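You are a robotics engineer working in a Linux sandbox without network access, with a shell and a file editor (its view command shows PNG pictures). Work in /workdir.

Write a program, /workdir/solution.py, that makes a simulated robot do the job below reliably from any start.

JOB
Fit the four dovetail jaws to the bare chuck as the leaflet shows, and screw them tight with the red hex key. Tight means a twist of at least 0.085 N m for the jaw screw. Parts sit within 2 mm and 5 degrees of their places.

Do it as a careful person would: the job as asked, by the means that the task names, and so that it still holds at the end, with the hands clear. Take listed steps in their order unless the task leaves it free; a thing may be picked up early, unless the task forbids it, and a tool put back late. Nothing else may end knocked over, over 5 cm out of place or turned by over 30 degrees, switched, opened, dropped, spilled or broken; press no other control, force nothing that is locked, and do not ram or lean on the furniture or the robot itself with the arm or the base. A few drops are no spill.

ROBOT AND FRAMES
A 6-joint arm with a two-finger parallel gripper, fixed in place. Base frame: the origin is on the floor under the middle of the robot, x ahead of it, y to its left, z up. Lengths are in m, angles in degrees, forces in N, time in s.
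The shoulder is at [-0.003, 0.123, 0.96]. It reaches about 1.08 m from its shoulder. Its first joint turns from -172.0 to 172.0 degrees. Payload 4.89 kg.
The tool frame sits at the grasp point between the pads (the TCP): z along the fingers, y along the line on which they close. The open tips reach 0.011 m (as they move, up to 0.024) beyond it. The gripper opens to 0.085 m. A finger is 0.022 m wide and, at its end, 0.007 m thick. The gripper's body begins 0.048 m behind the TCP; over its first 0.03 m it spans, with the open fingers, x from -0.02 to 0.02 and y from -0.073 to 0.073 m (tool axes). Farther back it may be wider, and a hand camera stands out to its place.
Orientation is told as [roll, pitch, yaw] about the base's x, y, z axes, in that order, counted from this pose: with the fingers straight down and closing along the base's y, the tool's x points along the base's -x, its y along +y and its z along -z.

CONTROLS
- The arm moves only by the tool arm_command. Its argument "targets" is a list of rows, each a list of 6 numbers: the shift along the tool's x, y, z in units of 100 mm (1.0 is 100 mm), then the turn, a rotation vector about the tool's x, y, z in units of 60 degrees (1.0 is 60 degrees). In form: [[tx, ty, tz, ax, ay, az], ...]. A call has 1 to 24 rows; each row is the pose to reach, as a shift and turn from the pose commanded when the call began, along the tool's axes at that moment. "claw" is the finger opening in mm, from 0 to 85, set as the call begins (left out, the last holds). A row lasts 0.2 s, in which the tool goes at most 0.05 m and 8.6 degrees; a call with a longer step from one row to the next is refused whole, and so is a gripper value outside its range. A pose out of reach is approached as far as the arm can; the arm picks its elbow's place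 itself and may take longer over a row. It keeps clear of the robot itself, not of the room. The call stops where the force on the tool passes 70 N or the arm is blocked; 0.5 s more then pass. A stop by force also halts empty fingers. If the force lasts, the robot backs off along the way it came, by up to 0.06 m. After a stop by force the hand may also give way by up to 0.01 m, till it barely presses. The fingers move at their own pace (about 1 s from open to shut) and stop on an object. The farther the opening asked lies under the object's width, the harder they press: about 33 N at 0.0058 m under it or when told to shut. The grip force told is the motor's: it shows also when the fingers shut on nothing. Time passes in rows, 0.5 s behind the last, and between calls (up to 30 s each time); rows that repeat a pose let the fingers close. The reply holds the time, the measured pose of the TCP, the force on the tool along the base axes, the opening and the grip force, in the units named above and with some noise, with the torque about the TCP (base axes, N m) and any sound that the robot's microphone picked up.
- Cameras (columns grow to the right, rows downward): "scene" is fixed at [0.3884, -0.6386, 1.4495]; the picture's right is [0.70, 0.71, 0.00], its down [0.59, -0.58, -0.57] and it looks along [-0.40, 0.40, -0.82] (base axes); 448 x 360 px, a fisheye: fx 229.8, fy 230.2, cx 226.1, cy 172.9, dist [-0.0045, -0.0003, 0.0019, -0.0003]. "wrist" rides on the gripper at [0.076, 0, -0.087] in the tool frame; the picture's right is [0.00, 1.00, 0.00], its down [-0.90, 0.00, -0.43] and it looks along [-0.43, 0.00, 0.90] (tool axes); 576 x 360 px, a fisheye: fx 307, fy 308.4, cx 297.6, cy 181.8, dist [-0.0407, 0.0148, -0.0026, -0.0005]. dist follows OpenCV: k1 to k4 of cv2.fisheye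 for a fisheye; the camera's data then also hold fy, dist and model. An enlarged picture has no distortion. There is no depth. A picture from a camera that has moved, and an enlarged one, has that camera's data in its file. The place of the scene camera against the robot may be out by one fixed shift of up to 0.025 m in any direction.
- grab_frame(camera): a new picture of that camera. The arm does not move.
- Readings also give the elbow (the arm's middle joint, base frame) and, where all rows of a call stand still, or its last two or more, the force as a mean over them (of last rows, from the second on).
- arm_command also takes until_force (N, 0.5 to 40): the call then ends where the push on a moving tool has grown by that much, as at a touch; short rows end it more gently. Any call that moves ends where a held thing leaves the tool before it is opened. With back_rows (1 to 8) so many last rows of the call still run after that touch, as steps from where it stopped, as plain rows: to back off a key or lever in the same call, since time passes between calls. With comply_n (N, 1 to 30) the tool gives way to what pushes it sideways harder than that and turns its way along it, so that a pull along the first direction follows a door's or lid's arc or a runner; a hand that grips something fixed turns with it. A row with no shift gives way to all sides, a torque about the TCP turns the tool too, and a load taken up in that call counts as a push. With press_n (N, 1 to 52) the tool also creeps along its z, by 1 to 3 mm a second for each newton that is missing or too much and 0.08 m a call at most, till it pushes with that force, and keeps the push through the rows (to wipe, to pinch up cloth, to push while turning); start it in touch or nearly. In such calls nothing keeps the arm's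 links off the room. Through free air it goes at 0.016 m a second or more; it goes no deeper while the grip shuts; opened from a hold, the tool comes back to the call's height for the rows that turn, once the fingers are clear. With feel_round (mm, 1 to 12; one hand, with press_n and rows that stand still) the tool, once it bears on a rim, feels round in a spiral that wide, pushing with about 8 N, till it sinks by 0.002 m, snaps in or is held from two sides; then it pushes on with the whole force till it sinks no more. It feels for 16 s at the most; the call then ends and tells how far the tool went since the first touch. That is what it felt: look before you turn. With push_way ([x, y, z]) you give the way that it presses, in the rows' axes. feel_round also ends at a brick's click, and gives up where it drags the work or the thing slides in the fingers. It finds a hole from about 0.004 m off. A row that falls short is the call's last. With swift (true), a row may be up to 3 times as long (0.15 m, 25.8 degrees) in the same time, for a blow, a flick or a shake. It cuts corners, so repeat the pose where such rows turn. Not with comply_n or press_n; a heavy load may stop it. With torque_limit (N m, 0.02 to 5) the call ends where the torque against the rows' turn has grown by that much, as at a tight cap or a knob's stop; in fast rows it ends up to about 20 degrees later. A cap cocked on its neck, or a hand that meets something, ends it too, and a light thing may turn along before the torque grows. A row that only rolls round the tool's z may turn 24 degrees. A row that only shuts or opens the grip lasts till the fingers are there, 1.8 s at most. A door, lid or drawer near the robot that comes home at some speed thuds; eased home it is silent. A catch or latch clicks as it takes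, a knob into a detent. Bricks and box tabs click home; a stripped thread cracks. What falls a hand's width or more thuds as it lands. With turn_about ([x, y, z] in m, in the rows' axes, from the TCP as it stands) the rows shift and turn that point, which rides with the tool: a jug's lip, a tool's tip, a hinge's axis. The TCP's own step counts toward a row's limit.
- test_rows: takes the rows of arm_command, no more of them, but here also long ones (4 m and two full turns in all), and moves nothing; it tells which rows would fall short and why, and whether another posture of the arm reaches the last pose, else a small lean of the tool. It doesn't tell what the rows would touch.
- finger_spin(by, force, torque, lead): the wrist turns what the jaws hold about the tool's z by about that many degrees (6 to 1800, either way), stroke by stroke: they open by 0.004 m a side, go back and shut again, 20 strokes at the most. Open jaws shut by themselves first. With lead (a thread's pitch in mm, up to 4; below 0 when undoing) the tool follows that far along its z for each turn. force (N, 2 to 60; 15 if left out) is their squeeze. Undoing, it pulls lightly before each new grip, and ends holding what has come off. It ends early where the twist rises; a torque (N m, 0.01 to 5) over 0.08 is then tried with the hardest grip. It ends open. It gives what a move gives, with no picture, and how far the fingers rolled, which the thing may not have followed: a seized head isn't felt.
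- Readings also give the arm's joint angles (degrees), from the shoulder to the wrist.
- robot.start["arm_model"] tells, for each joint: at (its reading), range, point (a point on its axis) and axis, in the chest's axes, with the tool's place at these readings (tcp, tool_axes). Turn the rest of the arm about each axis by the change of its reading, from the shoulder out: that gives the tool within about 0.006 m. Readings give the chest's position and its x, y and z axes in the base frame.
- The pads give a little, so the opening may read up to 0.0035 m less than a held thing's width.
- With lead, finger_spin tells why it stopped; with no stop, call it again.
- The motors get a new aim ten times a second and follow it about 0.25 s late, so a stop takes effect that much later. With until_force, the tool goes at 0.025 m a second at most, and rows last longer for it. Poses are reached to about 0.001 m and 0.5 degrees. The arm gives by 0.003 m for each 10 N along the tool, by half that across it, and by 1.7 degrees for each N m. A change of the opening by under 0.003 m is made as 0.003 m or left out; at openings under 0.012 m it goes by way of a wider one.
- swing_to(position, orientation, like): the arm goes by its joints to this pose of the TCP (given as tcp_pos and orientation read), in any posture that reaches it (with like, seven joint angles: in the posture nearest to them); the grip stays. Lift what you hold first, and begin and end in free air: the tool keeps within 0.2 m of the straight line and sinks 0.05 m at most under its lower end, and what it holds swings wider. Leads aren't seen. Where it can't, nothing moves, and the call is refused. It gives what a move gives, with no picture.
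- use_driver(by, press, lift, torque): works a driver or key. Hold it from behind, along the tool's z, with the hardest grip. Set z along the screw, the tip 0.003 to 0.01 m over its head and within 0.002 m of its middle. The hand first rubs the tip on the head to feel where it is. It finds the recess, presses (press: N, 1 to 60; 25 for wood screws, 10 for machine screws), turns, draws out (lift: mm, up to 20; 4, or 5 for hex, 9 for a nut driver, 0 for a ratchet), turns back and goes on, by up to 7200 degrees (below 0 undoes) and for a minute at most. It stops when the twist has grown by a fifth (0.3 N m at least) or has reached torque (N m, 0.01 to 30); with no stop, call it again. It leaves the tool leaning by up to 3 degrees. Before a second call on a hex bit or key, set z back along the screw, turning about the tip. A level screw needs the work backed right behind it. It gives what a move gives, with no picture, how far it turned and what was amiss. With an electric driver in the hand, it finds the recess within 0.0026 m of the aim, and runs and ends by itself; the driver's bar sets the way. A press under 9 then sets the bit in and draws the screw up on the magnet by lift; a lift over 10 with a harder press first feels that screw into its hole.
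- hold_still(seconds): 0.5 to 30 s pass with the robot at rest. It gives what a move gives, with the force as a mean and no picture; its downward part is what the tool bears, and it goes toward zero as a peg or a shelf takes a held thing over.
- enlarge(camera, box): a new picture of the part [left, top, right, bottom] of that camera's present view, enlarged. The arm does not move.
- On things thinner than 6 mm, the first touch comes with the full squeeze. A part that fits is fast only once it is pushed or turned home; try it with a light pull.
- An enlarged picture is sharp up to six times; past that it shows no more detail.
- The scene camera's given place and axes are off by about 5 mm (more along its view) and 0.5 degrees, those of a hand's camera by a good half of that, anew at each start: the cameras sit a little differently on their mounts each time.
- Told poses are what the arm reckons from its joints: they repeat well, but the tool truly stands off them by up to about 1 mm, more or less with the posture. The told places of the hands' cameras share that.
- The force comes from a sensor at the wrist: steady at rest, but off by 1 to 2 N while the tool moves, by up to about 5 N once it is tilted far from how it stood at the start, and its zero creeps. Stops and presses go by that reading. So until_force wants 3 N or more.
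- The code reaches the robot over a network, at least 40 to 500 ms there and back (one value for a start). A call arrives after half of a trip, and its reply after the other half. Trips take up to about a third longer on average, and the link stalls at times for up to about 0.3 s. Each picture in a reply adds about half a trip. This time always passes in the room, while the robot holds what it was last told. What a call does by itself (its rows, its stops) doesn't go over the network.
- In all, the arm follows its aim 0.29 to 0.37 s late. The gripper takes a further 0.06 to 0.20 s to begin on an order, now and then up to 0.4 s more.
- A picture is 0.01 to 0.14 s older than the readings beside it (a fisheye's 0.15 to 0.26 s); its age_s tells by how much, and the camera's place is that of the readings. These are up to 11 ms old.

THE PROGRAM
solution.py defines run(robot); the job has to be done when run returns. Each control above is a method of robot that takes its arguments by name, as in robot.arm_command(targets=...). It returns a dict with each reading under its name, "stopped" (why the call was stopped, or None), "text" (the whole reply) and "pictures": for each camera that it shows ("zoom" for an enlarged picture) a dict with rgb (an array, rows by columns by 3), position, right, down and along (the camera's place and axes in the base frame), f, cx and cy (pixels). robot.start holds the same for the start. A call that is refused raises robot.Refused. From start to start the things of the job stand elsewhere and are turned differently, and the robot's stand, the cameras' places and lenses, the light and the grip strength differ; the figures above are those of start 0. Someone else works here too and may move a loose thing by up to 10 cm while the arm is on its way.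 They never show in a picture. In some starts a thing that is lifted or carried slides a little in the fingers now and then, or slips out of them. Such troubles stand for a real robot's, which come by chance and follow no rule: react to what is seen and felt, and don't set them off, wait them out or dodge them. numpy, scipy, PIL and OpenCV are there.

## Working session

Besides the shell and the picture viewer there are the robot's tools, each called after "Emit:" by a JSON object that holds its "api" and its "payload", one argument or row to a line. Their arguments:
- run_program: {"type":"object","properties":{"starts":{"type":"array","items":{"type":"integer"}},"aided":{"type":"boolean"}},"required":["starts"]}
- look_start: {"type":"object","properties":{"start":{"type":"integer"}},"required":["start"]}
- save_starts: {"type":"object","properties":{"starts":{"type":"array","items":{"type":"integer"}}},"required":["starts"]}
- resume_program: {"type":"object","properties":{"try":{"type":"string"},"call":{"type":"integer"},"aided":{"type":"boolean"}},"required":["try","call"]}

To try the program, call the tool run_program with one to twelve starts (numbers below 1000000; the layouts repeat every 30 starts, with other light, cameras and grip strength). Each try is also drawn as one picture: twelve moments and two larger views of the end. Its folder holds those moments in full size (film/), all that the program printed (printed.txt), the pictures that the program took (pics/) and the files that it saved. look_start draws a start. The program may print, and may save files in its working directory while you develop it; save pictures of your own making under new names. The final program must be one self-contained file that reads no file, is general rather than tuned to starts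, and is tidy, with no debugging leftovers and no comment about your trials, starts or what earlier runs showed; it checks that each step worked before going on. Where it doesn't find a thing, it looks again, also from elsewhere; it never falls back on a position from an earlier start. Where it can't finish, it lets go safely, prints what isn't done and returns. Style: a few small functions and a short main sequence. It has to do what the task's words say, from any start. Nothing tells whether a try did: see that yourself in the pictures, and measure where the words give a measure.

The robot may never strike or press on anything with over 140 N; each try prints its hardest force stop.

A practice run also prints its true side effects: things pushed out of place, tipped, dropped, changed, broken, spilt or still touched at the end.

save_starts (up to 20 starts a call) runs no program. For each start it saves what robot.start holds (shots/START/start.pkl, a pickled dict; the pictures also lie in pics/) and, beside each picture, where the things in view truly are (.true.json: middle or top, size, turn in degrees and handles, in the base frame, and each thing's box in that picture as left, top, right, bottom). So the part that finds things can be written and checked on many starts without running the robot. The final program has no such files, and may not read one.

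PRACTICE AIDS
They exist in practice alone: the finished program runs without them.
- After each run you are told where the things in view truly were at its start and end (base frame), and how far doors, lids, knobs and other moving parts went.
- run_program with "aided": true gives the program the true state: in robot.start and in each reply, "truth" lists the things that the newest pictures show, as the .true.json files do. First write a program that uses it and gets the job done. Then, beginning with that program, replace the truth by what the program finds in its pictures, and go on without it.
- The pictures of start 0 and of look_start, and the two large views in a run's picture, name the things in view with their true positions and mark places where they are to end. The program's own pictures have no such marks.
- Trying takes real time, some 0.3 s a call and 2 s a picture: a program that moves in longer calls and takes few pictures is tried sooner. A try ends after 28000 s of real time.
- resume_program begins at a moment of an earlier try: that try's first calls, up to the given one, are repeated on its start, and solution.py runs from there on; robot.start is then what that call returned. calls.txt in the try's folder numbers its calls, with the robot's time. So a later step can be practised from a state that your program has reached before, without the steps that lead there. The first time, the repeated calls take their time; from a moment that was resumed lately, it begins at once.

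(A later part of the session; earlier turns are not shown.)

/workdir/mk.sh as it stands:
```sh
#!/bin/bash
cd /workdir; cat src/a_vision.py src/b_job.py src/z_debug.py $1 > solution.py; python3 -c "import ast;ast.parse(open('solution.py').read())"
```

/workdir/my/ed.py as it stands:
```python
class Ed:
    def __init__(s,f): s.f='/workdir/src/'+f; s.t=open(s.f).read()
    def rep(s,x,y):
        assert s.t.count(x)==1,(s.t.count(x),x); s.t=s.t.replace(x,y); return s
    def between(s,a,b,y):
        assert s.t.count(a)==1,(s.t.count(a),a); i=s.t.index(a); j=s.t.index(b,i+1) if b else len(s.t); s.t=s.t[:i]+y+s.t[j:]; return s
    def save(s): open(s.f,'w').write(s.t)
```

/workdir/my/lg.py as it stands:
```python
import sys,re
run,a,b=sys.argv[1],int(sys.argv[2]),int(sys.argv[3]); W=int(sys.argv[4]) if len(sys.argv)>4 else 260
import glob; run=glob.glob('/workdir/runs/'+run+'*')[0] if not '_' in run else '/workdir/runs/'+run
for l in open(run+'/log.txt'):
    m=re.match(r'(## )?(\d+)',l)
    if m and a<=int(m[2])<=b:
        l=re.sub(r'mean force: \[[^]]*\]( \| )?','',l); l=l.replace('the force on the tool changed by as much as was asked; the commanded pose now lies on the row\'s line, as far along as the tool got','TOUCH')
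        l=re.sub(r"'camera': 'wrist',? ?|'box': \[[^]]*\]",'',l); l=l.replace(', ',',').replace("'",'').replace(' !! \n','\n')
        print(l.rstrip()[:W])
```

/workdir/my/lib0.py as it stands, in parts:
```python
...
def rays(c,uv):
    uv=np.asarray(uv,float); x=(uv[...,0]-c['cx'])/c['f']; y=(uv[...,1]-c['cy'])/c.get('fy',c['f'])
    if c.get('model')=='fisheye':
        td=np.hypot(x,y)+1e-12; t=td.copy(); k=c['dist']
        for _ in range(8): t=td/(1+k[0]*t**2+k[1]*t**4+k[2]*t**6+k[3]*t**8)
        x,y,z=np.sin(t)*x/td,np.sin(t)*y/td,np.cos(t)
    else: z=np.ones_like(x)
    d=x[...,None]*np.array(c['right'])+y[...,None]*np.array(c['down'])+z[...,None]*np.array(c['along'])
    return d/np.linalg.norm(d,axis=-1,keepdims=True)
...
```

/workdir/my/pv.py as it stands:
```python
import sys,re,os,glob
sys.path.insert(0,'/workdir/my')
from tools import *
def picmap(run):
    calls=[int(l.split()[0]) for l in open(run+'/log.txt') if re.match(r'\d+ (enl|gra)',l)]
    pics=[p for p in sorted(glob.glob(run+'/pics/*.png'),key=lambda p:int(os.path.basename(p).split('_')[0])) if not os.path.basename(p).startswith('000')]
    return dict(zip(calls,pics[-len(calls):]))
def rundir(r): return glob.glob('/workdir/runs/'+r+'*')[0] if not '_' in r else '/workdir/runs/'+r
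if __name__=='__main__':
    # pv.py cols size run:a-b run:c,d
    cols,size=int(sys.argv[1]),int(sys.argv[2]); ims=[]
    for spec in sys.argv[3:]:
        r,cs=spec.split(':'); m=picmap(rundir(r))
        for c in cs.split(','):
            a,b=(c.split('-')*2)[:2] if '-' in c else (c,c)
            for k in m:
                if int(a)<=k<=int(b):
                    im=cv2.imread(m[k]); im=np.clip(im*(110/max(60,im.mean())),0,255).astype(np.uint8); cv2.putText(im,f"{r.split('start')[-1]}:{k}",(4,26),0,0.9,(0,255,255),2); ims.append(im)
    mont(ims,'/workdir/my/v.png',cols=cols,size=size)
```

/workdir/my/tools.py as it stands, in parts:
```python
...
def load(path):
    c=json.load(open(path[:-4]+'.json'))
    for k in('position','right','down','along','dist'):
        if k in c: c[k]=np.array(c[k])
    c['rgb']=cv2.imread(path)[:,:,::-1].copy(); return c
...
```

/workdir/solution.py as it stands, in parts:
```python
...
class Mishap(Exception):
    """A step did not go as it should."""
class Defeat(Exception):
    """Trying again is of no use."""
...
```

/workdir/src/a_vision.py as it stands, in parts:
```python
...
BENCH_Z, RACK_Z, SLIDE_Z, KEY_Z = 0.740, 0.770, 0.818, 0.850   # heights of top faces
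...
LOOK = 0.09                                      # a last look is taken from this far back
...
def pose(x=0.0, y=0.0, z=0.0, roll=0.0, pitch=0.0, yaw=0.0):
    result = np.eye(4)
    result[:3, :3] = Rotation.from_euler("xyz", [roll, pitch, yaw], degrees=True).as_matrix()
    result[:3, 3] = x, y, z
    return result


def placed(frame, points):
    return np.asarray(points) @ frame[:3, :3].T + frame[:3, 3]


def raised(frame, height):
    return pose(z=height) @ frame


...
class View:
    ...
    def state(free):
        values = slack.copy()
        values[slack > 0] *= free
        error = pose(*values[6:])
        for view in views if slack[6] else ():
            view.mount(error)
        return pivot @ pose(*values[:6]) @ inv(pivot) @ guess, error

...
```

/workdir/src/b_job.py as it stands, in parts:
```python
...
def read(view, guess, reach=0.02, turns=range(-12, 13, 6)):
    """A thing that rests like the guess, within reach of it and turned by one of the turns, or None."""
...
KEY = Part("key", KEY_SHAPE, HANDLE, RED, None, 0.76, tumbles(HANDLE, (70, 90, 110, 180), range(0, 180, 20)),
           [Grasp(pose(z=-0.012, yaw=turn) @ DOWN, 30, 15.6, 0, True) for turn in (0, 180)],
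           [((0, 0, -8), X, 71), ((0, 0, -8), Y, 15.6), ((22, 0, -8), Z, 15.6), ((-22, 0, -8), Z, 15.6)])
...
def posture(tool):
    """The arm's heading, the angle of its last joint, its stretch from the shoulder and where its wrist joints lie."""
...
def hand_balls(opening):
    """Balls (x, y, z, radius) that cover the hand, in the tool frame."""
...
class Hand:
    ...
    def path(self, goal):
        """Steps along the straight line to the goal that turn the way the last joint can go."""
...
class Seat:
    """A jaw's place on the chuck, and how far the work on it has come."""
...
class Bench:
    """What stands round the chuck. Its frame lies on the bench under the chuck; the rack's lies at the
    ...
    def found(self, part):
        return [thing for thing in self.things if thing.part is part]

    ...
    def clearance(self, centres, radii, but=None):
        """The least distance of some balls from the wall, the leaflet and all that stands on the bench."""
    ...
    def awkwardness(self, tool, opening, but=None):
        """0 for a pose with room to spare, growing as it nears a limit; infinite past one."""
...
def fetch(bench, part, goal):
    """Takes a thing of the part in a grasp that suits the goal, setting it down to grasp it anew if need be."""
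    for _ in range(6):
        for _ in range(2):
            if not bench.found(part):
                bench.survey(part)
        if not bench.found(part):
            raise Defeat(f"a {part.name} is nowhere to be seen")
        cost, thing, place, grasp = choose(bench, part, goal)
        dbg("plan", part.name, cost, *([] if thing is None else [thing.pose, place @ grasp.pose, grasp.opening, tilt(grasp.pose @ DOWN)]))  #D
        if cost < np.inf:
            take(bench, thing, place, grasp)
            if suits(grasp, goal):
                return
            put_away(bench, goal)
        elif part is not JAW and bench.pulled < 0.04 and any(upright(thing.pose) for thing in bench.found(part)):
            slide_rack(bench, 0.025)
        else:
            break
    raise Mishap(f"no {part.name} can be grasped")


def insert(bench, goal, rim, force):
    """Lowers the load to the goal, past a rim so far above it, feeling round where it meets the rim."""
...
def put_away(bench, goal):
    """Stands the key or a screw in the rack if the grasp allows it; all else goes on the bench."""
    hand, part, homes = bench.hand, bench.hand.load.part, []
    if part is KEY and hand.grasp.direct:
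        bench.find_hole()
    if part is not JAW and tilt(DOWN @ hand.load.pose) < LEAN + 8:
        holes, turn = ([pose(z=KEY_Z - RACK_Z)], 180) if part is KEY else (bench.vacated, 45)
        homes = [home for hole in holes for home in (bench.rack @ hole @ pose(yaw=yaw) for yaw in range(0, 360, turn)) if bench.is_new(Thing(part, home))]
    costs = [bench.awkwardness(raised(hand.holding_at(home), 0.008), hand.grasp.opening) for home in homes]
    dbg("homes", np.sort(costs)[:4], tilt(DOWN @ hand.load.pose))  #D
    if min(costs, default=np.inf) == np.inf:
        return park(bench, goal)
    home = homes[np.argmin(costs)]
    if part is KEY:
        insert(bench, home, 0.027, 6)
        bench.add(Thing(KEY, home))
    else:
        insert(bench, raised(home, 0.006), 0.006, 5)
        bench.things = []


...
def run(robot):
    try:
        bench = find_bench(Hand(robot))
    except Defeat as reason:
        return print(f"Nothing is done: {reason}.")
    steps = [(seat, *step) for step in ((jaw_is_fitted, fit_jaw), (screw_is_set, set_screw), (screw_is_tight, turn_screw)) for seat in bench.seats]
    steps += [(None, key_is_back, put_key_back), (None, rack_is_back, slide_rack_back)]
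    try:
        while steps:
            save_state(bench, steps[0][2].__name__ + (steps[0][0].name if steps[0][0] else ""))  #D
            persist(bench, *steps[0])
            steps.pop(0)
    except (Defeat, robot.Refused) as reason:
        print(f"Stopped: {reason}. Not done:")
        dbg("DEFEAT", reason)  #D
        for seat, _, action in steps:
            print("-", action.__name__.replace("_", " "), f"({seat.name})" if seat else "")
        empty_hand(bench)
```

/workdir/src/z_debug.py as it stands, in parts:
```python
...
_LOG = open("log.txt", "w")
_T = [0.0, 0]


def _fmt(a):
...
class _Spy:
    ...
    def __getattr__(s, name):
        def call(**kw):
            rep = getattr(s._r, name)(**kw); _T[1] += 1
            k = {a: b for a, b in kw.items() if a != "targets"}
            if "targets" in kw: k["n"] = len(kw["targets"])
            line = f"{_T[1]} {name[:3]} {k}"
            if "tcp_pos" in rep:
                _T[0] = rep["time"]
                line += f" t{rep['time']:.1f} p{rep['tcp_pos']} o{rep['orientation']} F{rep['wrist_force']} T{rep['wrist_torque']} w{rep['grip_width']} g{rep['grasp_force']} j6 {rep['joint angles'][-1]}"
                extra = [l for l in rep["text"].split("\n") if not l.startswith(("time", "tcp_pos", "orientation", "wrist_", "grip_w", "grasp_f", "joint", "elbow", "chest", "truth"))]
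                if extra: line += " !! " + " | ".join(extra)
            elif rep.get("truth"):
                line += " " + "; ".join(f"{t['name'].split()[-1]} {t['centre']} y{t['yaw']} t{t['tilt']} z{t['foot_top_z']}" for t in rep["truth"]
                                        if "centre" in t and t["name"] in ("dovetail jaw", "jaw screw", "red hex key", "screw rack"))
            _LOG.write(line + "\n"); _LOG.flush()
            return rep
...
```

```bash
cd /workdir && grep "^##" runs/023_start36/log.txt | grep -E "MISHAP|DEFEAT|STEP|DROP|homes" | awk '{ $1=""; print }' | cut -c1-90 | awk '{printf "%s | ", $0} END{print ""}' | cut -c1-3500; echo; python3 my/lg.py 023_start36 176 184 230; grep -c "^## .* plan" runs/023_start36/log.txt; cat my/o3.py | head -30; ls my
```

```text
 43 t2014 homes () 90.000 |  91 t2108 homes (inf inf) 49.942 |  134 t2191 homes (inf inf) 50.945 |  181 t2277 homes (inf inf) 49.748 |  183 t2280 MISHAP the key slipped out of the fingers |  223 t2355 homes () 138.667 |  270 t2441 homes (inf inf) 49.589 |  318 t2528 homes (inf inf) 49.810 |  362 t2611 homes (inf inf) 41.741 |  408 t2698 homes (inf inf) 40.815 |  454 t2784 homes (inf inf) 49.227 |  461 t2798 MISHAP no key can be grasped |  502 t2872 homes (inf inf) 49.615 |  546 t2957 homes (inf inf) 39.334 |  592 t3044 homes (inf inf) 40.424 |  638 t3131 homes (inf inf) 49.310 |  685 t3219 homes (inf inf) 49.772 |  732 t3306 homes (inf inf) 39.181 |  739 t3321 MISHAP no key can be grasped |  779 t3394 homes (inf inf) 49.805 |  825 t3481 homes (inf inf) 49.766 |  870 t3566 MISHAP stopped in row 4: the held thing left the tool; the commanded pose is no |  871 t3566 homes (inf inf) 49.070 |  911 t3641 homes (inf inf) 39.964 |  959 t3731 homes (inf inf) 39.021 |  1005 t3818 homes (inf inf) 39.386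 |  1051 t3906 homes (inf inf) 50.102 |  1097 t3993 homes (inf inf) 49.526 |  1143 t4078 homes (inf inf) 39.735 |  1150 t4092 MISHAP no key can be grasped |  1191 t4167 homes (inf inf) 39.856 |  1237 t4255 homes (inf inf) 49.796 |  1283 t4341 homes (inf inf) 40.769 |  1329 t4429 homes (inf inf) 49.709 |  1334 t4437 MISHAP the key slipped out of the fingers |  1376 t4513 homes (inf inf) 38.047 |  1424 t4602 homes (inf inf) 38.764 |  1429 t4612 MISHAP the key slipped out of the fingers |  1470 t4688 homes (inf inf) 49.705 |  1516 t4776 homes (inf inf) 49.334 |  1562 t4860 homes (inf inf) 49.218 |  1609 t4946 homes (inf inf) 38.436 |  1656 t5032 homes (inf inf) 49.887 |  1702 t5118 homes (inf inf) 36.852 |  1709 t5131 MISHAP no key can be grasped |  1750 t5205 homes (inf inf) 49.900 |  1797 t5290 homes (inf inf) 50.355 |  1843 t5377 homes (inf inf) 48.139 |  1889 t5463 homes (inf inf) 40.602 |  1936 t5550 homes (inf inf) 40.657 |  1983 t5636 homes (inf inf) 39.052 |  1985 t5640 MISHAP the key slipped out of the fingers |  2024 t5716 MISHAP stopped in row 4: the held thing left the tool; the commanded pose is n |  2025 t5716 homes (inf inf) 38.509 |  2065 t5791 homes (inf inf) 49.360 |  2109 t5873 homes (inf inf) 49.520 |  2155 t5959 homes (inf inf) 39.425 |  2199 t6044 homes (inf inf) 50.001 |  2246 t6128 homes (inf inf) 39.449 |  2292 t6216 homes (inf inf) 39.013 |  2299 t6231 MISHAP no key can be grasped |  2339 t6303 homes (inf inf) 49.847 |  2385 t6389 homes (inf inf) 39.623 |  2431 t6476 homes (inf inf) 49.510 |  2477 t6561 homes (inf inf) 49.961 |  2523 t6646 homes (inf inf) 50.925 |  2570 t6731 homes () 69.431 |  2577 t6742 MISHAP no key can be grasped |  2618 t6815 homes (inf inf) 40.001 |  2664 t6901 homes (inf inf) 38.601 |  2710 t6988 homes (inf inf) 39.160 |  2755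 t7075 homes (inf inf) 49.742 |  2760 t7083 MISHAP the key slipped out of the fingers |  2801 t7159 homes (inf inf) 38.823 |  2848 t7248 homes (inf inf) 40.438 |  2895 t7337 homes (inf inf) 49.244 |  2942 t7423 homes (inf inf) 49.375 |  2989 t7508 homes (inf inf) 40.127 |  3035 t7596 homes (inf inf) 49.693 |  3042 t7608 MISHAP no key can be grasped |  3043 t7608 DEFEAT put_key_back a step failed again and again |  3083 t7682 homes (inf inf) 39.758 |  3129 t7772 homes (inf inf) 40.802 |  3176 t7860 homes (inf inf) 49.732 |  3223 t7946 homes (inf inf) 49.680 |  3270 t8031 homes (inf inf) 39.339 |  3316 t8117 homes () 69.782 |  3323 t8128 MISHAP no key can be grasped |  3363 t8202 hom

176 arm {n: 2} t2271.0 p[0.5554,0.2254,0.7829] o[0.1,-40.2,-0.8] F[0.5,-0.8,1.0] T[0.06,0.07,0.12] w0.0847 g0.0 j6 11.9
177 arm {n: 2} t2272.1 p[0.5554,0.2254,0.7829] o[0.1,-40.2,-0.8] F[0.4,-0.6,1.1] T[0.04,0.06,0.1] w0.0847 g0.0 j6 11.9
178 arm {until_force: 8,n: 3} t2274.1 p[0.574,0.2245,0.7599] o[0.1,-40.1,-0.8] F[0.2,-1.7,1.0] T[0.16,0.01,0.18] w0.0847 g0.0 j6 11.2
179 arm {claw: 0,n: 1} t2275.9 p[0.5738,0.2245,0.7602] o[0.2,-40.2,-0.8] F[0.3,-1.7,0.5] T[0.17,-0.01,0.18] w0.0722 g33.6 j6 11.2
180 arm {n: 4} t2277.4 p[0.575,0.224,0.8148] o[0.2,-40.1,-0.8] F[0.2,-1.4,0.5] T[0.15,0.02,0.15] w0.0722 g34.1 j6 11.2
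181 enl {} jaw [0.78,0.257,0.829] y90.0 t0 z[0.815,0.842]; jaw [0.78,0.193,0.829] y-91.0 t0 z[0.815,0.842]; jaw [0.748,0.225,0.829] y-180.0 t0 z[0.815,0.842]; jaw [0.813,0.225,0.829] y0.0 t0 z[0.815,0.842]; screw [0.78,0.264,0.827
## 181 t2277 measure key (0.860 0.860) <2.4 0.1 2.0 0.1 -1.1 -0.0>
## 181 t2277 homes (inf inf) 49.748
## 181 t2277 park key -1.964 <567.4 225.8 747.9 90.0 -0.2 -90.2> 49.748
182 arm {n: 4} t2279.1 p[0.5748,0.2242,0.9151] o[0.2,-40.0,-1.1] F[0.4,-0.6,0.5] T[0.07,-0.01,0.1] w0.0496 g1.4 j6 11.5 !! heard: thud | stopped in row 4: the held thing left the tool; the commanded pose is now the measured one
183 arm {n: 1} t2280.0 p[0.5745,0.2239,0.8814] o[0.3,-40.0,-1.2] F[0.9,-1.0,0.8] T[0.11,0.08,0.13] w0.0 g24.3 j6 11.6
## 183 t2280 MISHAP the key slipped out of the fingers
184 gra {} jaw [0.78,0.257,0.829] y90.0 t0 z[0.815,0.842]; jaw [0.78,0.193,0.829] y-91.0 t0 z[0.815,0.842]; jaw [0.748,0.225,0.829] y-180.0 t0 z[0.815,0.842]; jaw [0.813,0.225,0.829] y0.0 t0 z[0.815,0.842]; screw [0.78,0.264,0.827
178
import sys; sys.path.insert(0,'/workdir/my'); sys.path.insert(0,'/workdir/src')
from show import D,mont,load,pickle,glob
from a_vision import *
import a_vision
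from pv import picmap
import re,time,os
np.set_printoptions(suppress=True,precision=2,linewidth=200)
def six(t): return np.r_[t[:3,3]*1000,Rotation.from_matrix(t[:3,:3]).as_euler('xyz',degrees=True)]
_c={}
def runview(run,call,err):
    run='/workdir/runs/'+run
    if run not in _c:
        rows=[]
        for l in open(run+'/log.txt'):
            k=re.match(r'(\d+) .* p(\[.*?\]) o(\[.*?\]) .* w([\d.]+) g',l)
            if k: rows.append((int(k[1]),pose(*eval(k[2]),*eval(k[3]))@DOWN,float(k[4])*1000))
        _c[run]=(picmap(run),rows)
    m,rows=_c[run]; _,tool,w=[r for r in rows if r[0]<call][-1]
    return View(load(m[call]),tool,w,err)
def logged(run,tag,call=None):
    out=[]
    for l in open('/workdir/runs/'+run+'/log.txt'):
        if l.startswith('##') and len(l.split())>3 and l.split()[3]==tag and (call is None or int(l.split()[1])==call):
            out.append([int(l.split()[1])]+[pose(*(np.array(v.split(),float)*[MM,MM,MM,1,1,1])) for v in re.findall('<(.*?)>',l)])
    return out
def cal(run):
    c,ch,err=logged(run,'calibrate')[0][:3]
    if int(run[:3])>17: return ch,err
    f=f'/workdir/runs/{run}/cal.pkl'
    if not os.path.exists(f):
cal.pkl
cal2.py
collect.py
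collect_drop.py
dg.py
drop.py
e1.py
e2.py
ed.py
fallen.pkl
geo1.py
geo2.py
geo3.py
lg.py
lib0.py
mkcal.py
mkresume.py
mkstate.py
mont0.png
mont1.png
monts.png
o3.py
off.py
poses.pkl
pv.py
resume.py
show.py
t1.py
t10.py
t11.py
t12.py
t13.py
t14.py
t15.py
t16.py
t17.py
t18.py
t19.py
t2.py
t20.py
t21.py
t22.py
t23.py
t24.py
t25.py
t26.py
t27.py
t28.py
t29.py
t3.py
t30.py
t31.py
t32.py
t33.py
t34.py
t4.py
t5.py
t6.py
t7.py
t8.py
t9.py
test_drop.py
tools.py
v.png
v2.png
v3.png
x.npy
```

View /workdir/runs/023_start36/film.png

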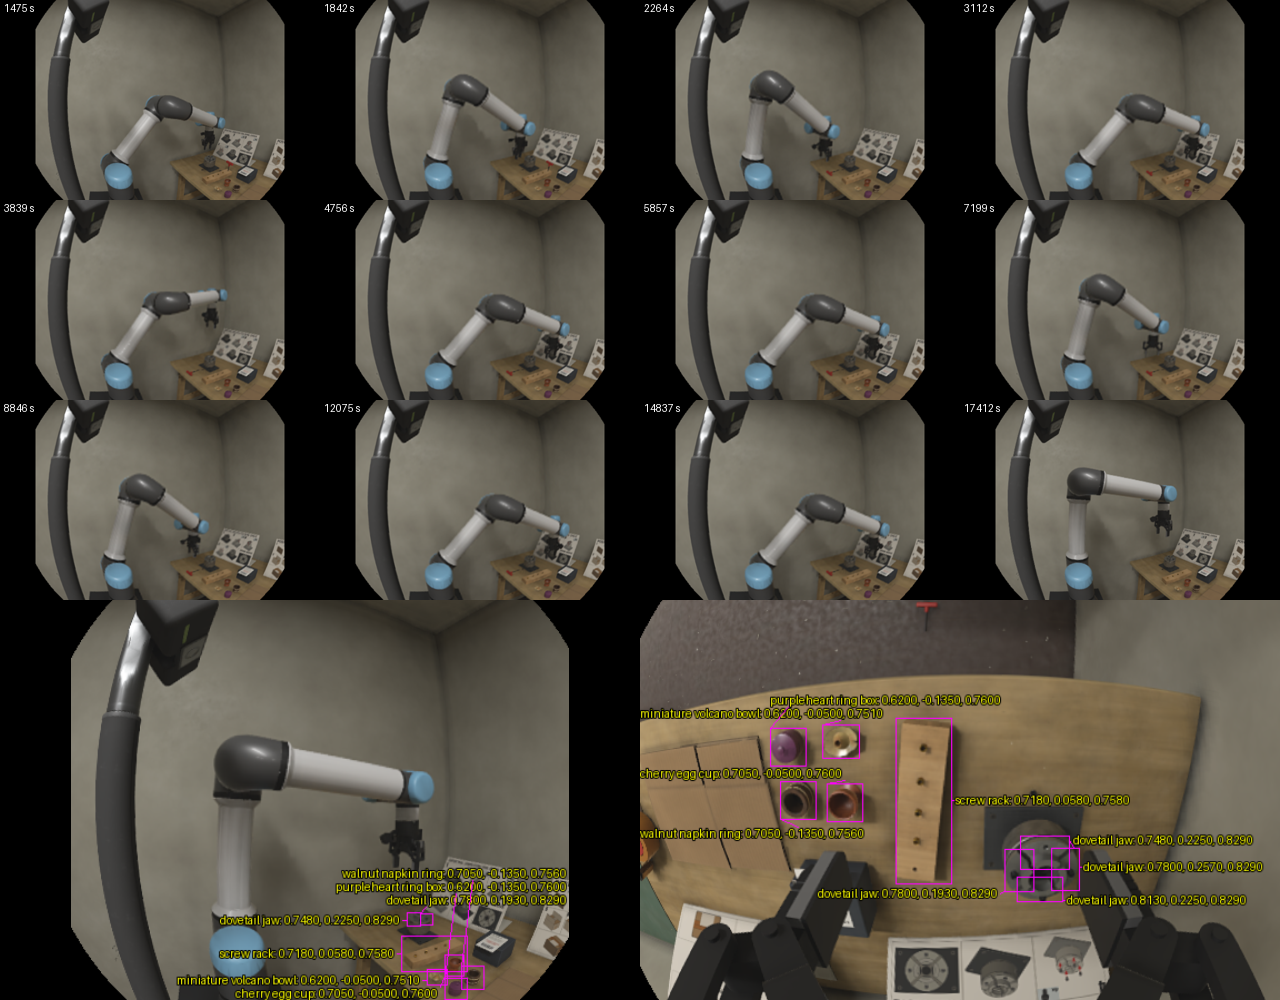

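```bash
cd /workdir && cat > my/t35.py <<'EOF'
import sys,pickle,glob,re; sys.path.insert(0,'/workdir/my')
import numpy as np
src=open('/workdir/src/a_vision.py').read()+open('/workdir/src/b_job.py').read()
exec(src); dbg=lambda *a:None
np.set_printoptions(suppress=True,precision=3,linewidth=200)
def mk(s):
    b=Bench.__new__(Bench); b.frame=s['frame']; b.rack=s['rack']; b.left=s['left']; b.leaflet=s['leaflet']; b.things=[]; b.failed_grasps=[]
    b.seats=[Seat('x',np.eye(4)) for _ in range(4)]
    for q in b.seats: q.jaw=np.eye(4)
    return b
def states():
    out={}
    for f in sorted(glob.glob('/workdir/runs/0[12]*/state.pkl')):
        d=pickle.load(open(f,'rb')); ss=[v for v in d.values() if v['rack'] is not None and 'leaflet' in v and np.ndim(v['leaflet'])]
        if ss: out[int(f.split('start')[1].split('/')[0])%30]=ss[-1]
    return out
def why(b,tool,opening):
    arm,balls=posture(tool),hand_balls(opening)
    centres,radii=np.vstack([placed(tool,balls[:,:3]),arm.joints]),np.append(balls[:,3],[0.06]*3)
    spare=0.812-max(arm.stretch,posture(raised(tool,0.05)).stretch,posture(raised(tool,0.11)).stretch-0.005)
    rooms=[(b.clearance(c[None]-back*tool[:3,2],r),i,back) for i,(c,r) in enumerate(zip(centres,radii)) for back in (0,LOOK/4,LOOK)]
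    return f"spare {spare:.3f} twist {arm.twist:.0f} low {min(centres[:,2]-radii):.3f} room {min(rooms)}"
if __name__=='__main__':
    S=states(); print(sorted(S))
    b=mk(S[6])
    key=pose(.5672,.2241,.7488,89,1,-90.5); tool=pose(.5735,.224,.760,-180,40,179.5); held=inv(tool)@key
    for yaw in range(0,360,30):
        home=b.rack@pose(z=KEY_Z-RACK_Z)@pose(yaw=yaw); t=raised(home@inv(held),0.008)
        print(yaw,b.awkwardness(t,83),why(b,t,83))
    for k,s in sorted(S.items()):
        b=mk(s); print(k,b.frame[:2,3],b.rack[:2,3],[round(b.awkwardness(raised(b.rack@pose(z=KEY_Z-RACK_Z)@pose(yaw=yaw)@inv(held),0.008),83),1) for yaw in range(0,360,30)])
EOF
python3 my/t35.py 2>&1 | sed 's/np.float64//g'
```

```text
Traceback (most recent call last):
  File "/workdir/my/t35.py", line 24, in <module>
    S=states(); print(sorted(S))
  File "/workdir/my/t35.py", line 14, in states
    d=pickle.load(open(f,'rb')); ss=[v for v in d.values() if v['rack'] is not None and 'leaflet' in v and np.ndim(v['leaflet'])]
                                                              ~^^^^^^^^
TypeError: 'int' object is not subscriptable
```

```bash
cd /workdir && sed -i "s/ss=\[v for v in d.values() if v\['rack'\]/ss=[v for v in d.values() if isinstance(v,dict) and v.get('rack')/" my/t35.py && python3 my/t35.py 2>&1 | sed 's/np.float64//g'
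```

```text
[2, 3, 4, 5, 6, 7, 8, 10, 11, 12, 14, 15, 16, 17, 18, 19]
0 inf spare 0.322 twist -180 low 0.833 room ((0.028875390507803838), 20, 0)
30 0.50567297442843 spare 0.318 twist 152 low 0.833 room ((0.026598724316527513), 20, 0)
60 0.37590783525330845 spare 0.260 twist 113 low 0.833 room ((0.030741218246316798), 20, 0)
90 0.22755387186965342 spare 0.149 twist 68 low 0.833 room ((0.03454374189865721), 21, 0)
120 0.12277319250420096 spare 0.031 twist 37 low 0.833 room ((0.03231532545739699), 12, 0)
150 inf spare -0.052 twist 16 low 0.833 room ((0.0266288783790822), 11, 0)
180 inf spare -0.090 twist 0 low 0.833 room ((-0.012475354053303633), 23, 0.09)
210 inf spare -0.080 twist -16 low 0.833 room ((-0.0026901173148153323), 23, 0.09)
240 inf spare -0.020 twist -37 low 0.833 room ((0.04250817634204906), 21, 0.0225)
270 0.2284326645616909 spare 0.083 twist -69 low 0.833 room ((0.03384914138832346), 0, 0)
300 0.37687824155424715 spare 0.194 twist -113 low 0.833 room ((0.03310005220013868), 0, 0)
330 0.5049266730013127 spare 0.274 twist -151 low 0.833 room ((0.042273843579857376), 21, 0)
2 [0.78  0.074] [ 0.795 -0.111] [inf, (0.4), (0.3), (0.2), inf, inf, inf, inf, (0.2), (0.3), (0.4), inf]
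3 [0.83  0.076] [ 0.939 -0.038] [(0.5), (0.4), (0.3), inf, inf, inf, inf, inf, inf, (0.4), (0.5), inf]
4 [0.779 0.074] [ 0.786 -0.051] [(0.5), (0.4), (0.2), (0.1), inf, inf, inf, inf, (0.2), (0.3), (0.5), inf]
5 [0.78  0.226] [0.899 0.022] [inf, (0.5), (0.4), (0.2), inf, inf, inf, inf, inf, (0.2), (0.4), (0.5)]
6 [0.78  0.225] [0.818 0.043] [inf, (0.5), (0.4), (0.2), (0.1), inf, inf, inf, inf, (0.2), (0.4), (0.5)]
7 [0.498 0.675] [0.636 0.592] [inf, (0.5), (0.3), (0.2), inf, inf, inf, inf, inf, (0.3), (0.5), inf]
8 [0.78  0.125] [ 0.862 -0.055] [inf, (0.5), (0.3), (0.2), inf, inf, inf, inf, inf, (0.3), (0.4), inf]
10 [0.78  0.026] [ 0.916 -0.075] [(0.5), (0.3), (0.7), inf, inf, inf, inf, inf, (0.3), (0.4), inf, inf]
11 [0.78  0.075] [ 0.91  -0.118] [inf, (0.5), (0.3), inf, inf, inf, inf, inf, inf, (0.3), (0.5), inf]
12 [0.68  0.125] [ 0.741 -0.066] [inf, (0.4), (0.3), (0.2), (0.1), (4.7), inf, (1.7), (0.2), (0.3), (0.4), inf]
14 [0.63  0.125] [0.667 0.002] [(0.5), (0.4), (0.2), (0.1), (0.1), (2.5), (9.5), (0.2), (0.2), (0.3), (0.5), inf]
15 [0.631 0.074] [ 0.748 -0.11 ] [(0.5), (0.4), (0.2), (0.1), (0.1), inf, inf, inf, (0.2), (0.3), (0.5), inf]
16 [0.499 0.534] [0.653 0.446] [inf, (0.4), (0.3), (0.2), (3.0), inf, inf, inf, (0.2), (0.3), (0.4), inf]
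17 [0.78  0.125] [ 0.921 -0.037] [inf, (0.5), (0.4), (0.2), inf, inf, inf, inf, inf, (0.3), (0.4), (0.5)]
18 [0.68  0.226] [0.748 0.058] [inf, (0.5), (0.3), (0.2), (0.7), inf, inf, inf, (0.2), (0.3), (0.4), inf]
19 [0.68  0.075] [ 0.752 -0.083] [inf, (0.5), (0.3), (0.2), (0.1), inf, inf, inf, (3.9), (0.2), (0.4), (0.5)]
```

```bash
cd /workdir && cat > /tmp/e.py <<'EOF'
import sys; sys.path.insert(0,'/workdir/my')
from ed import Ed
e=Ed('b_job.py')
e.rep("""        holes, turn = ([pose(z=KEY_Z - RACK_Z)], 180) if part is KEY else (bench.vacated, 45)
""","""        holes, turn = ([pose(z=KEY_Z - RACK_Z)], 180 if hand.grasp.direct else 60) if part is KEY else (bench.vacated, 45)
""")
e.rep("""    for _ in range(6):
        for _ in range(2):
            if not bench.found(part):""","""    for _ in range(8):
        for _ in range(2):
            if not bench.found(part):""")
e.rep("""        else:
            break
    raise Mishap(f"no {part.name} can be grasped")
""","""        else:
            raise Mishap(f"no {part.name} can be grasped")
    raise Defeat(f"no {part.name} can be brought into the right grasp")
""")
e.save()
e=Ed('z_debug.py')
e.rep("""            rep = getattr(s._r, name)(**kw); _T[1] += 1
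""","""            if _T[1] > _CAP[0]: raise RuntimeError("development call cap")
            rep = getattr(s._r, name)(**kw); _T[1] += 1
""").rep("_T = [0.0, 0]\n","_T = [0.0, 0]\n_CAP = [1300]\n").save()
EOF
python3 /tmp/e.py && python3 my/mkresume.py 021_start36 640 "_CAP[0]=600;;step(bench,None,key_is_back,put_key_back);;drop_key(bench,0.10)" && ./mk.sh my/resume.py && tail -5 solution.py
```

```text
def _run(robot):
    bench = restore(robot)
    _CAP[0]=600
    step(bench,None,key_is_back,put_key_back)
    drop_key(bench,0.10)
```

Emit:
{"api": "resume_program", "payload": {
  "try": "022_start36",
  "call": 984,
  "aided": true
}}

```text
start 36: the program ran to its end; ended at 2397 s after 252 calls; force stops 0; side effects: cj key on the floor; picture: runs/024_start36/film.png
truly, at the start (base frame, m): dovetail jaw middle [0.921, 0.209, 0.753], turned 95.0 degrees; dovetail jaw middle [0.651, 0.257, 0.753], turned -35.0 degrees; dovetail jaw middle [0.674, 0.405, 0.753], turned -64.0 degrees; dovetail jaw middle [0.762, 0.432, 0.753], turned 135.0 degrees; jaw screw middle [0.629, 0.07, 0.774], turned 172.0 degrees; jaw screw middle [0.675, 0.064, 0.774], turned 172.0 degrees; jaw screw middle [0.72, 0.058, 0.774], turned 172.0 degrees; jaw screw middle [0.766, 0.052, 0.774], turned 172.0 degrees; purpleheart ring box middle [0.62, -0.135, 0.76], turned -90.0 degrees; postal carton left bottom flap middle [0.645, -0.27, 0.748], turned to 0.0 degrees (shut 90.0, open 0.0); walnut napkin ring middle [0.705, -0.135, 0.756], turned -90.0 degrees; miniature volcano bowl middle [0.62, -0.05, 0.751], turned -70.0 degrees; postal carton front bottom flap middle [0.641, -0.3, 0.742], turned to 0.0 degrees (shut 90.0, open 0.0); cherry egg cup middle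 [0.705, -0.05, 0.76], turned -90.0 degrees; postal carton left wall middle [0.73, -0.27, 0.748], turned to 2.0 degrees (shut 90.0, open 0.0); address label middle [0.85, -0.1, 0.815], turned -90.0 degrees
truly, at the end (base frame, m): dovetail jaw middle [0.78, 0.257, 0.829], turned 90.0 degrees; dovetail jaw middle [0.78, 0.192, 0.829], turned -90.0 degrees; dovetail jaw middle [0.748, 0.225, 0.829], turned 180.0 degrees; dovetail jaw middle [0.813, 0.225, 0.829], turned 0.0 degrees; screw rack middle [0.721, 0.055, 0.758], turned -97.0 degrees; miniature volcano bowl middle [0.62, -0.05, 0.751], turned -70.0 degrees; cherry egg cup middle [0.705, -0.05, 0.76], turned -90.0 degrees; purpleheart ring box middle [0.62, -0.135, 0.76], turned -90.0 degrees; walnut napkin ring middle [0.705, -0.135, 0.756], turned -90.0 degrees
truly, parts that move: postal carton left bottom flap turns from 90 (shut) to 0 (open) degrees: 0 at the start, 0 to 0 on the way, 0 at the end; postal carton front bottom flap turns from 90 (shut) to 0 (open) degrees: 0 at the start, 0 to 0 on the way, 0 at the end; postal carton left wall turns from 90 (shut) to 0 (open) degrees: 2 at the start, 2 to 2 on the way, 2 at the end; postal carton left top flap turns from 90 (shut) to 0 (open) degrees: 0 at the start, 0 to 0 on the way, 0 at the end; postal carton front top flap turns from 90 (shut) to 0 (open) degrees: 0 at the start, 0 to 0 on the way, 0 at the end
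Trying again: the thing slipped out of the fingers.
Trying again: the key slipped out of the fingers.
```

```bash
cd /workdir; grep "^##" runs/024_start36/log.txt | grep -v -E " read (jaw|screw)" | cut -c1-170 | grep -v -E "read key 0\.[0-6]"; grep -n "heard" runs/024_start36/log.txt | cut -c1-260
```

```text
## 9 t1964 read key 0.703 0.617 <613.9 156.6 850.0 0.0 0.0 19.4>
## 13 t1967 read key 0.704 0.556 <620.5 176.5 850.0 0.0 0.0 19.7>
## 26 t1986 study key 0.893 (0.680 0.670 0.640 0.480 0.470 0.640 0.410 0.430 0.520 0.630 0.630 0.550)
## 26 t1986 hunt key (0.627 0.129 0.748) 0.677 <632.5 117.4 749.8 93.5 -1.4 19.8> 93.485 0.742
## 26 t1986 plan key 30.452 <632.5 117.4 749.8 93.5 -1.4 19.8> <627.3 131.6 761.5 180.0 -10.0 109.8> 83 83.486
## 29 t2011 key hole 0.841 <1.4 -3.2 0.0 0.0 0.0 -0.0>
## 42 t2030 measure key (0.700 0.700) <0.6 0.6 1.5 -0.1 0.1 -0.3>
## 42 t2030 homes () 83.685
## 42 t2030 park key -1.492 <527.9 385.9 747.9 90.0 -0.2 -90.2> 83.685
## 74 t2082 study key 0.894 (0.660 0.670 0.690 0.690 0.660 0.670 0.620 0.660 0.650 0.680 0.670 0.430)
## 74 t2082 hunt key (0.547 0.384 0.748) 0.689 <527.9 386.0 750.3 85.1 -0.4 -90.9> 85.081 0.738
## 74 t2082 plan key 21.405 <527.9 386.0 751.9 85.1 -0.4 -90.9> <529.6 386.0 758.7 180.0 40.0 179.1> 83 45.081
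## 78 t2110 key hole 0.846 <-0.2 0.0 0.0 0.0 0.0 -0.0>
## 91 t2129 measure key (0.840 0.840) <2.1 -0.0 2.8 -0.1 -5.8 0.0>
## 91 t2129 homes (0.122 0.373 0.383 inf) 50.903
## 97 t2142 measure key (0.900 0.900) <1.5 -0.0 3.6 -0.1 -7.4 0.0>
## 104 t2150 touch key (-18.824 -0.420 15.096)
## 105 t2159 felt (3.909 0.937 2.304)
## 107 t2161 plan key 0.096 <821.3 43.5 850.0 0.0 0.0 -158.1> <821.3 43.5 838.0 -180.0 0.0 -158.1> 30 0.000
## 112 t2170 read key 0.936 1.000 <821.8 38.1 850.0 0.0 0.0 -159.0>
## 122 t2184 measure key (0.880 0.880) <-0.4 0.2 -0.6 0.3 -0.9 -0.1>
## 126 t2189 key hole 0.848 <-1.0 -0.0 0.0 0.0 0.0 -0.0>
## 126 t2189 homes (0.295 0.304) 0.941
## 128 t2190 measure key (0.850 0.850) <-0.6 0.7 -0.4 0.3 -0.9 -0.1>
## 135 t2199 touch key (-0.136 0.170 -0.849)
## 136 t2200 felt (-0.107 0.206 -0.846)
## 143 t2209 read key 0.885 0.740 <819.3 39.8 850.0 0.0 0.0 81.5>
## 143 t2209 STEP OK put_key_back None
## 143 t2209 plan key 0.295 <819.3 39.8 850.0 0.0 0.0 81.5> <819.3 39.8 838.0 -180.0 0.0 -98.5> 30 0.000
## 146 t2215 read key 0.924 1.000 <821.1 42.0 850.0 0.0 0.0 81.7>
## 156 t2228 measure key (0.710 0.910) <-0.8 0.6 2.5 0.2 -3.5 -0.1>
## 158 t2233 DROP key <820.4 42.6 974.3 0.8 -2.4 81.6>
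## 158 t2233 MISHAP the thing slipped out of the fingers
## 159 t2233 STEP OK act None
## 166 t2240 read key 0.705 0.435 <622.5 179.1 850.0 0.0 0.0 36.3>
## 170 t2242 read key 0.729 0.453 <634.8 199.9 850.0 0.0 0.0 36.5>
## 183 t2262 study key 0.817 (0.310 0.250 0.230 0.240 0.290 0.190 0.240 0.240 0.510 0.190 0.280 0.250)
## 183 t2262 hunt key (0.644 0.164 0.748) 0.509 <657.5 152.5 745.4 106.0 -14.5 37.1> 105.469 0.731
## 189 t2291 study key 0.826 (0.530 0.260 0.260 0.270 0.280 0.200 0.260 0.270 0.250 0.200 0.290 0.240)
## 189 t2291 hunt key (0.679 0.167 0.748) 0.527 <652.2 158.3 742.2 179.8 -1.0 36.3> 178.966 0.742
## 189 t2291 plan key 36.314 <652.2 158.3 742.2 179.8 -1.0 36.3> <647.4 164.6 759.6 180.0 40.0 126.3> 83 140.153
## 192 t2316 key hole 0.847 <-1.4 -0.0 0.0 0.0 0.0 -0.0>
## 205 t2336 measure key (0.420 0.420) <-4.8 0.3 6.4 -0.1 -5.7 -0.0>
## 205 t2336 homes () 140.253
## 205 t2336 park key -1.842 <527.6 305.9 747.9 -90.3 0.1 89.8> 140.253
## 209 t2345 MISHAP the key slipped out of the fingers
## 252 t2396 DEFEAT put_key_back a key is nowhere to be seen
198:158 arm {'claw': 45, 'n': 3} t2233.2 p[0.7848, 0.122, 0.9683] o[0.6, 1.1, 59.5] F[0.8, -0.3, -0.1] T[0.06, 0.12, -0.02] w0.0451 g0.2 j6 -60.2 !! heard: thud, thud
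267:208 arm {'n': 8} t2344.1 p[0.5452, 0.3061, 0.9644] o[-0.2, 0.0, -0.2] F[0.0, -1.3, 0.3] T[0.21, -0.02, -0.01] w0.0366 g1.4 j6 19.0 !! heard: thud | stopped in row 8: the held thing left the tool; the commanded pose is now the measured one
268:209 arm {'n': 1} t2345.0 p[0.5594, 0.2853, 0.9645] o[-0.1, 0.0, -8.0] F[-0.3, -0.7, 0.0] T[0.1, -0.06, -0.02] w0.0 g27.4 j6 24.3 !! heard: thud, thud
```

```bash
cd /workdir && cat > /tmp/e.py <<'EOF'
import sys; sys.path.insert(0,'/workdir/my')
from ed import Ed
e=Ed('b_job.py')
e.rep("""    except Defeat as reason:
        return print(f"Nothing""","""    except (Defeat, robot.Refused) as reason:
        return print(f"Nothing""")
e.save()
EOF
python3 /tmp/e.py && cp -r src src_v5 && ./mk.sh && tail -3 solution.py
```

```text
        _run(_Spy(robot))
    except Exception:
        dbg(traceback.format_exc()); print(traceback.format_exc()[-600:])
```

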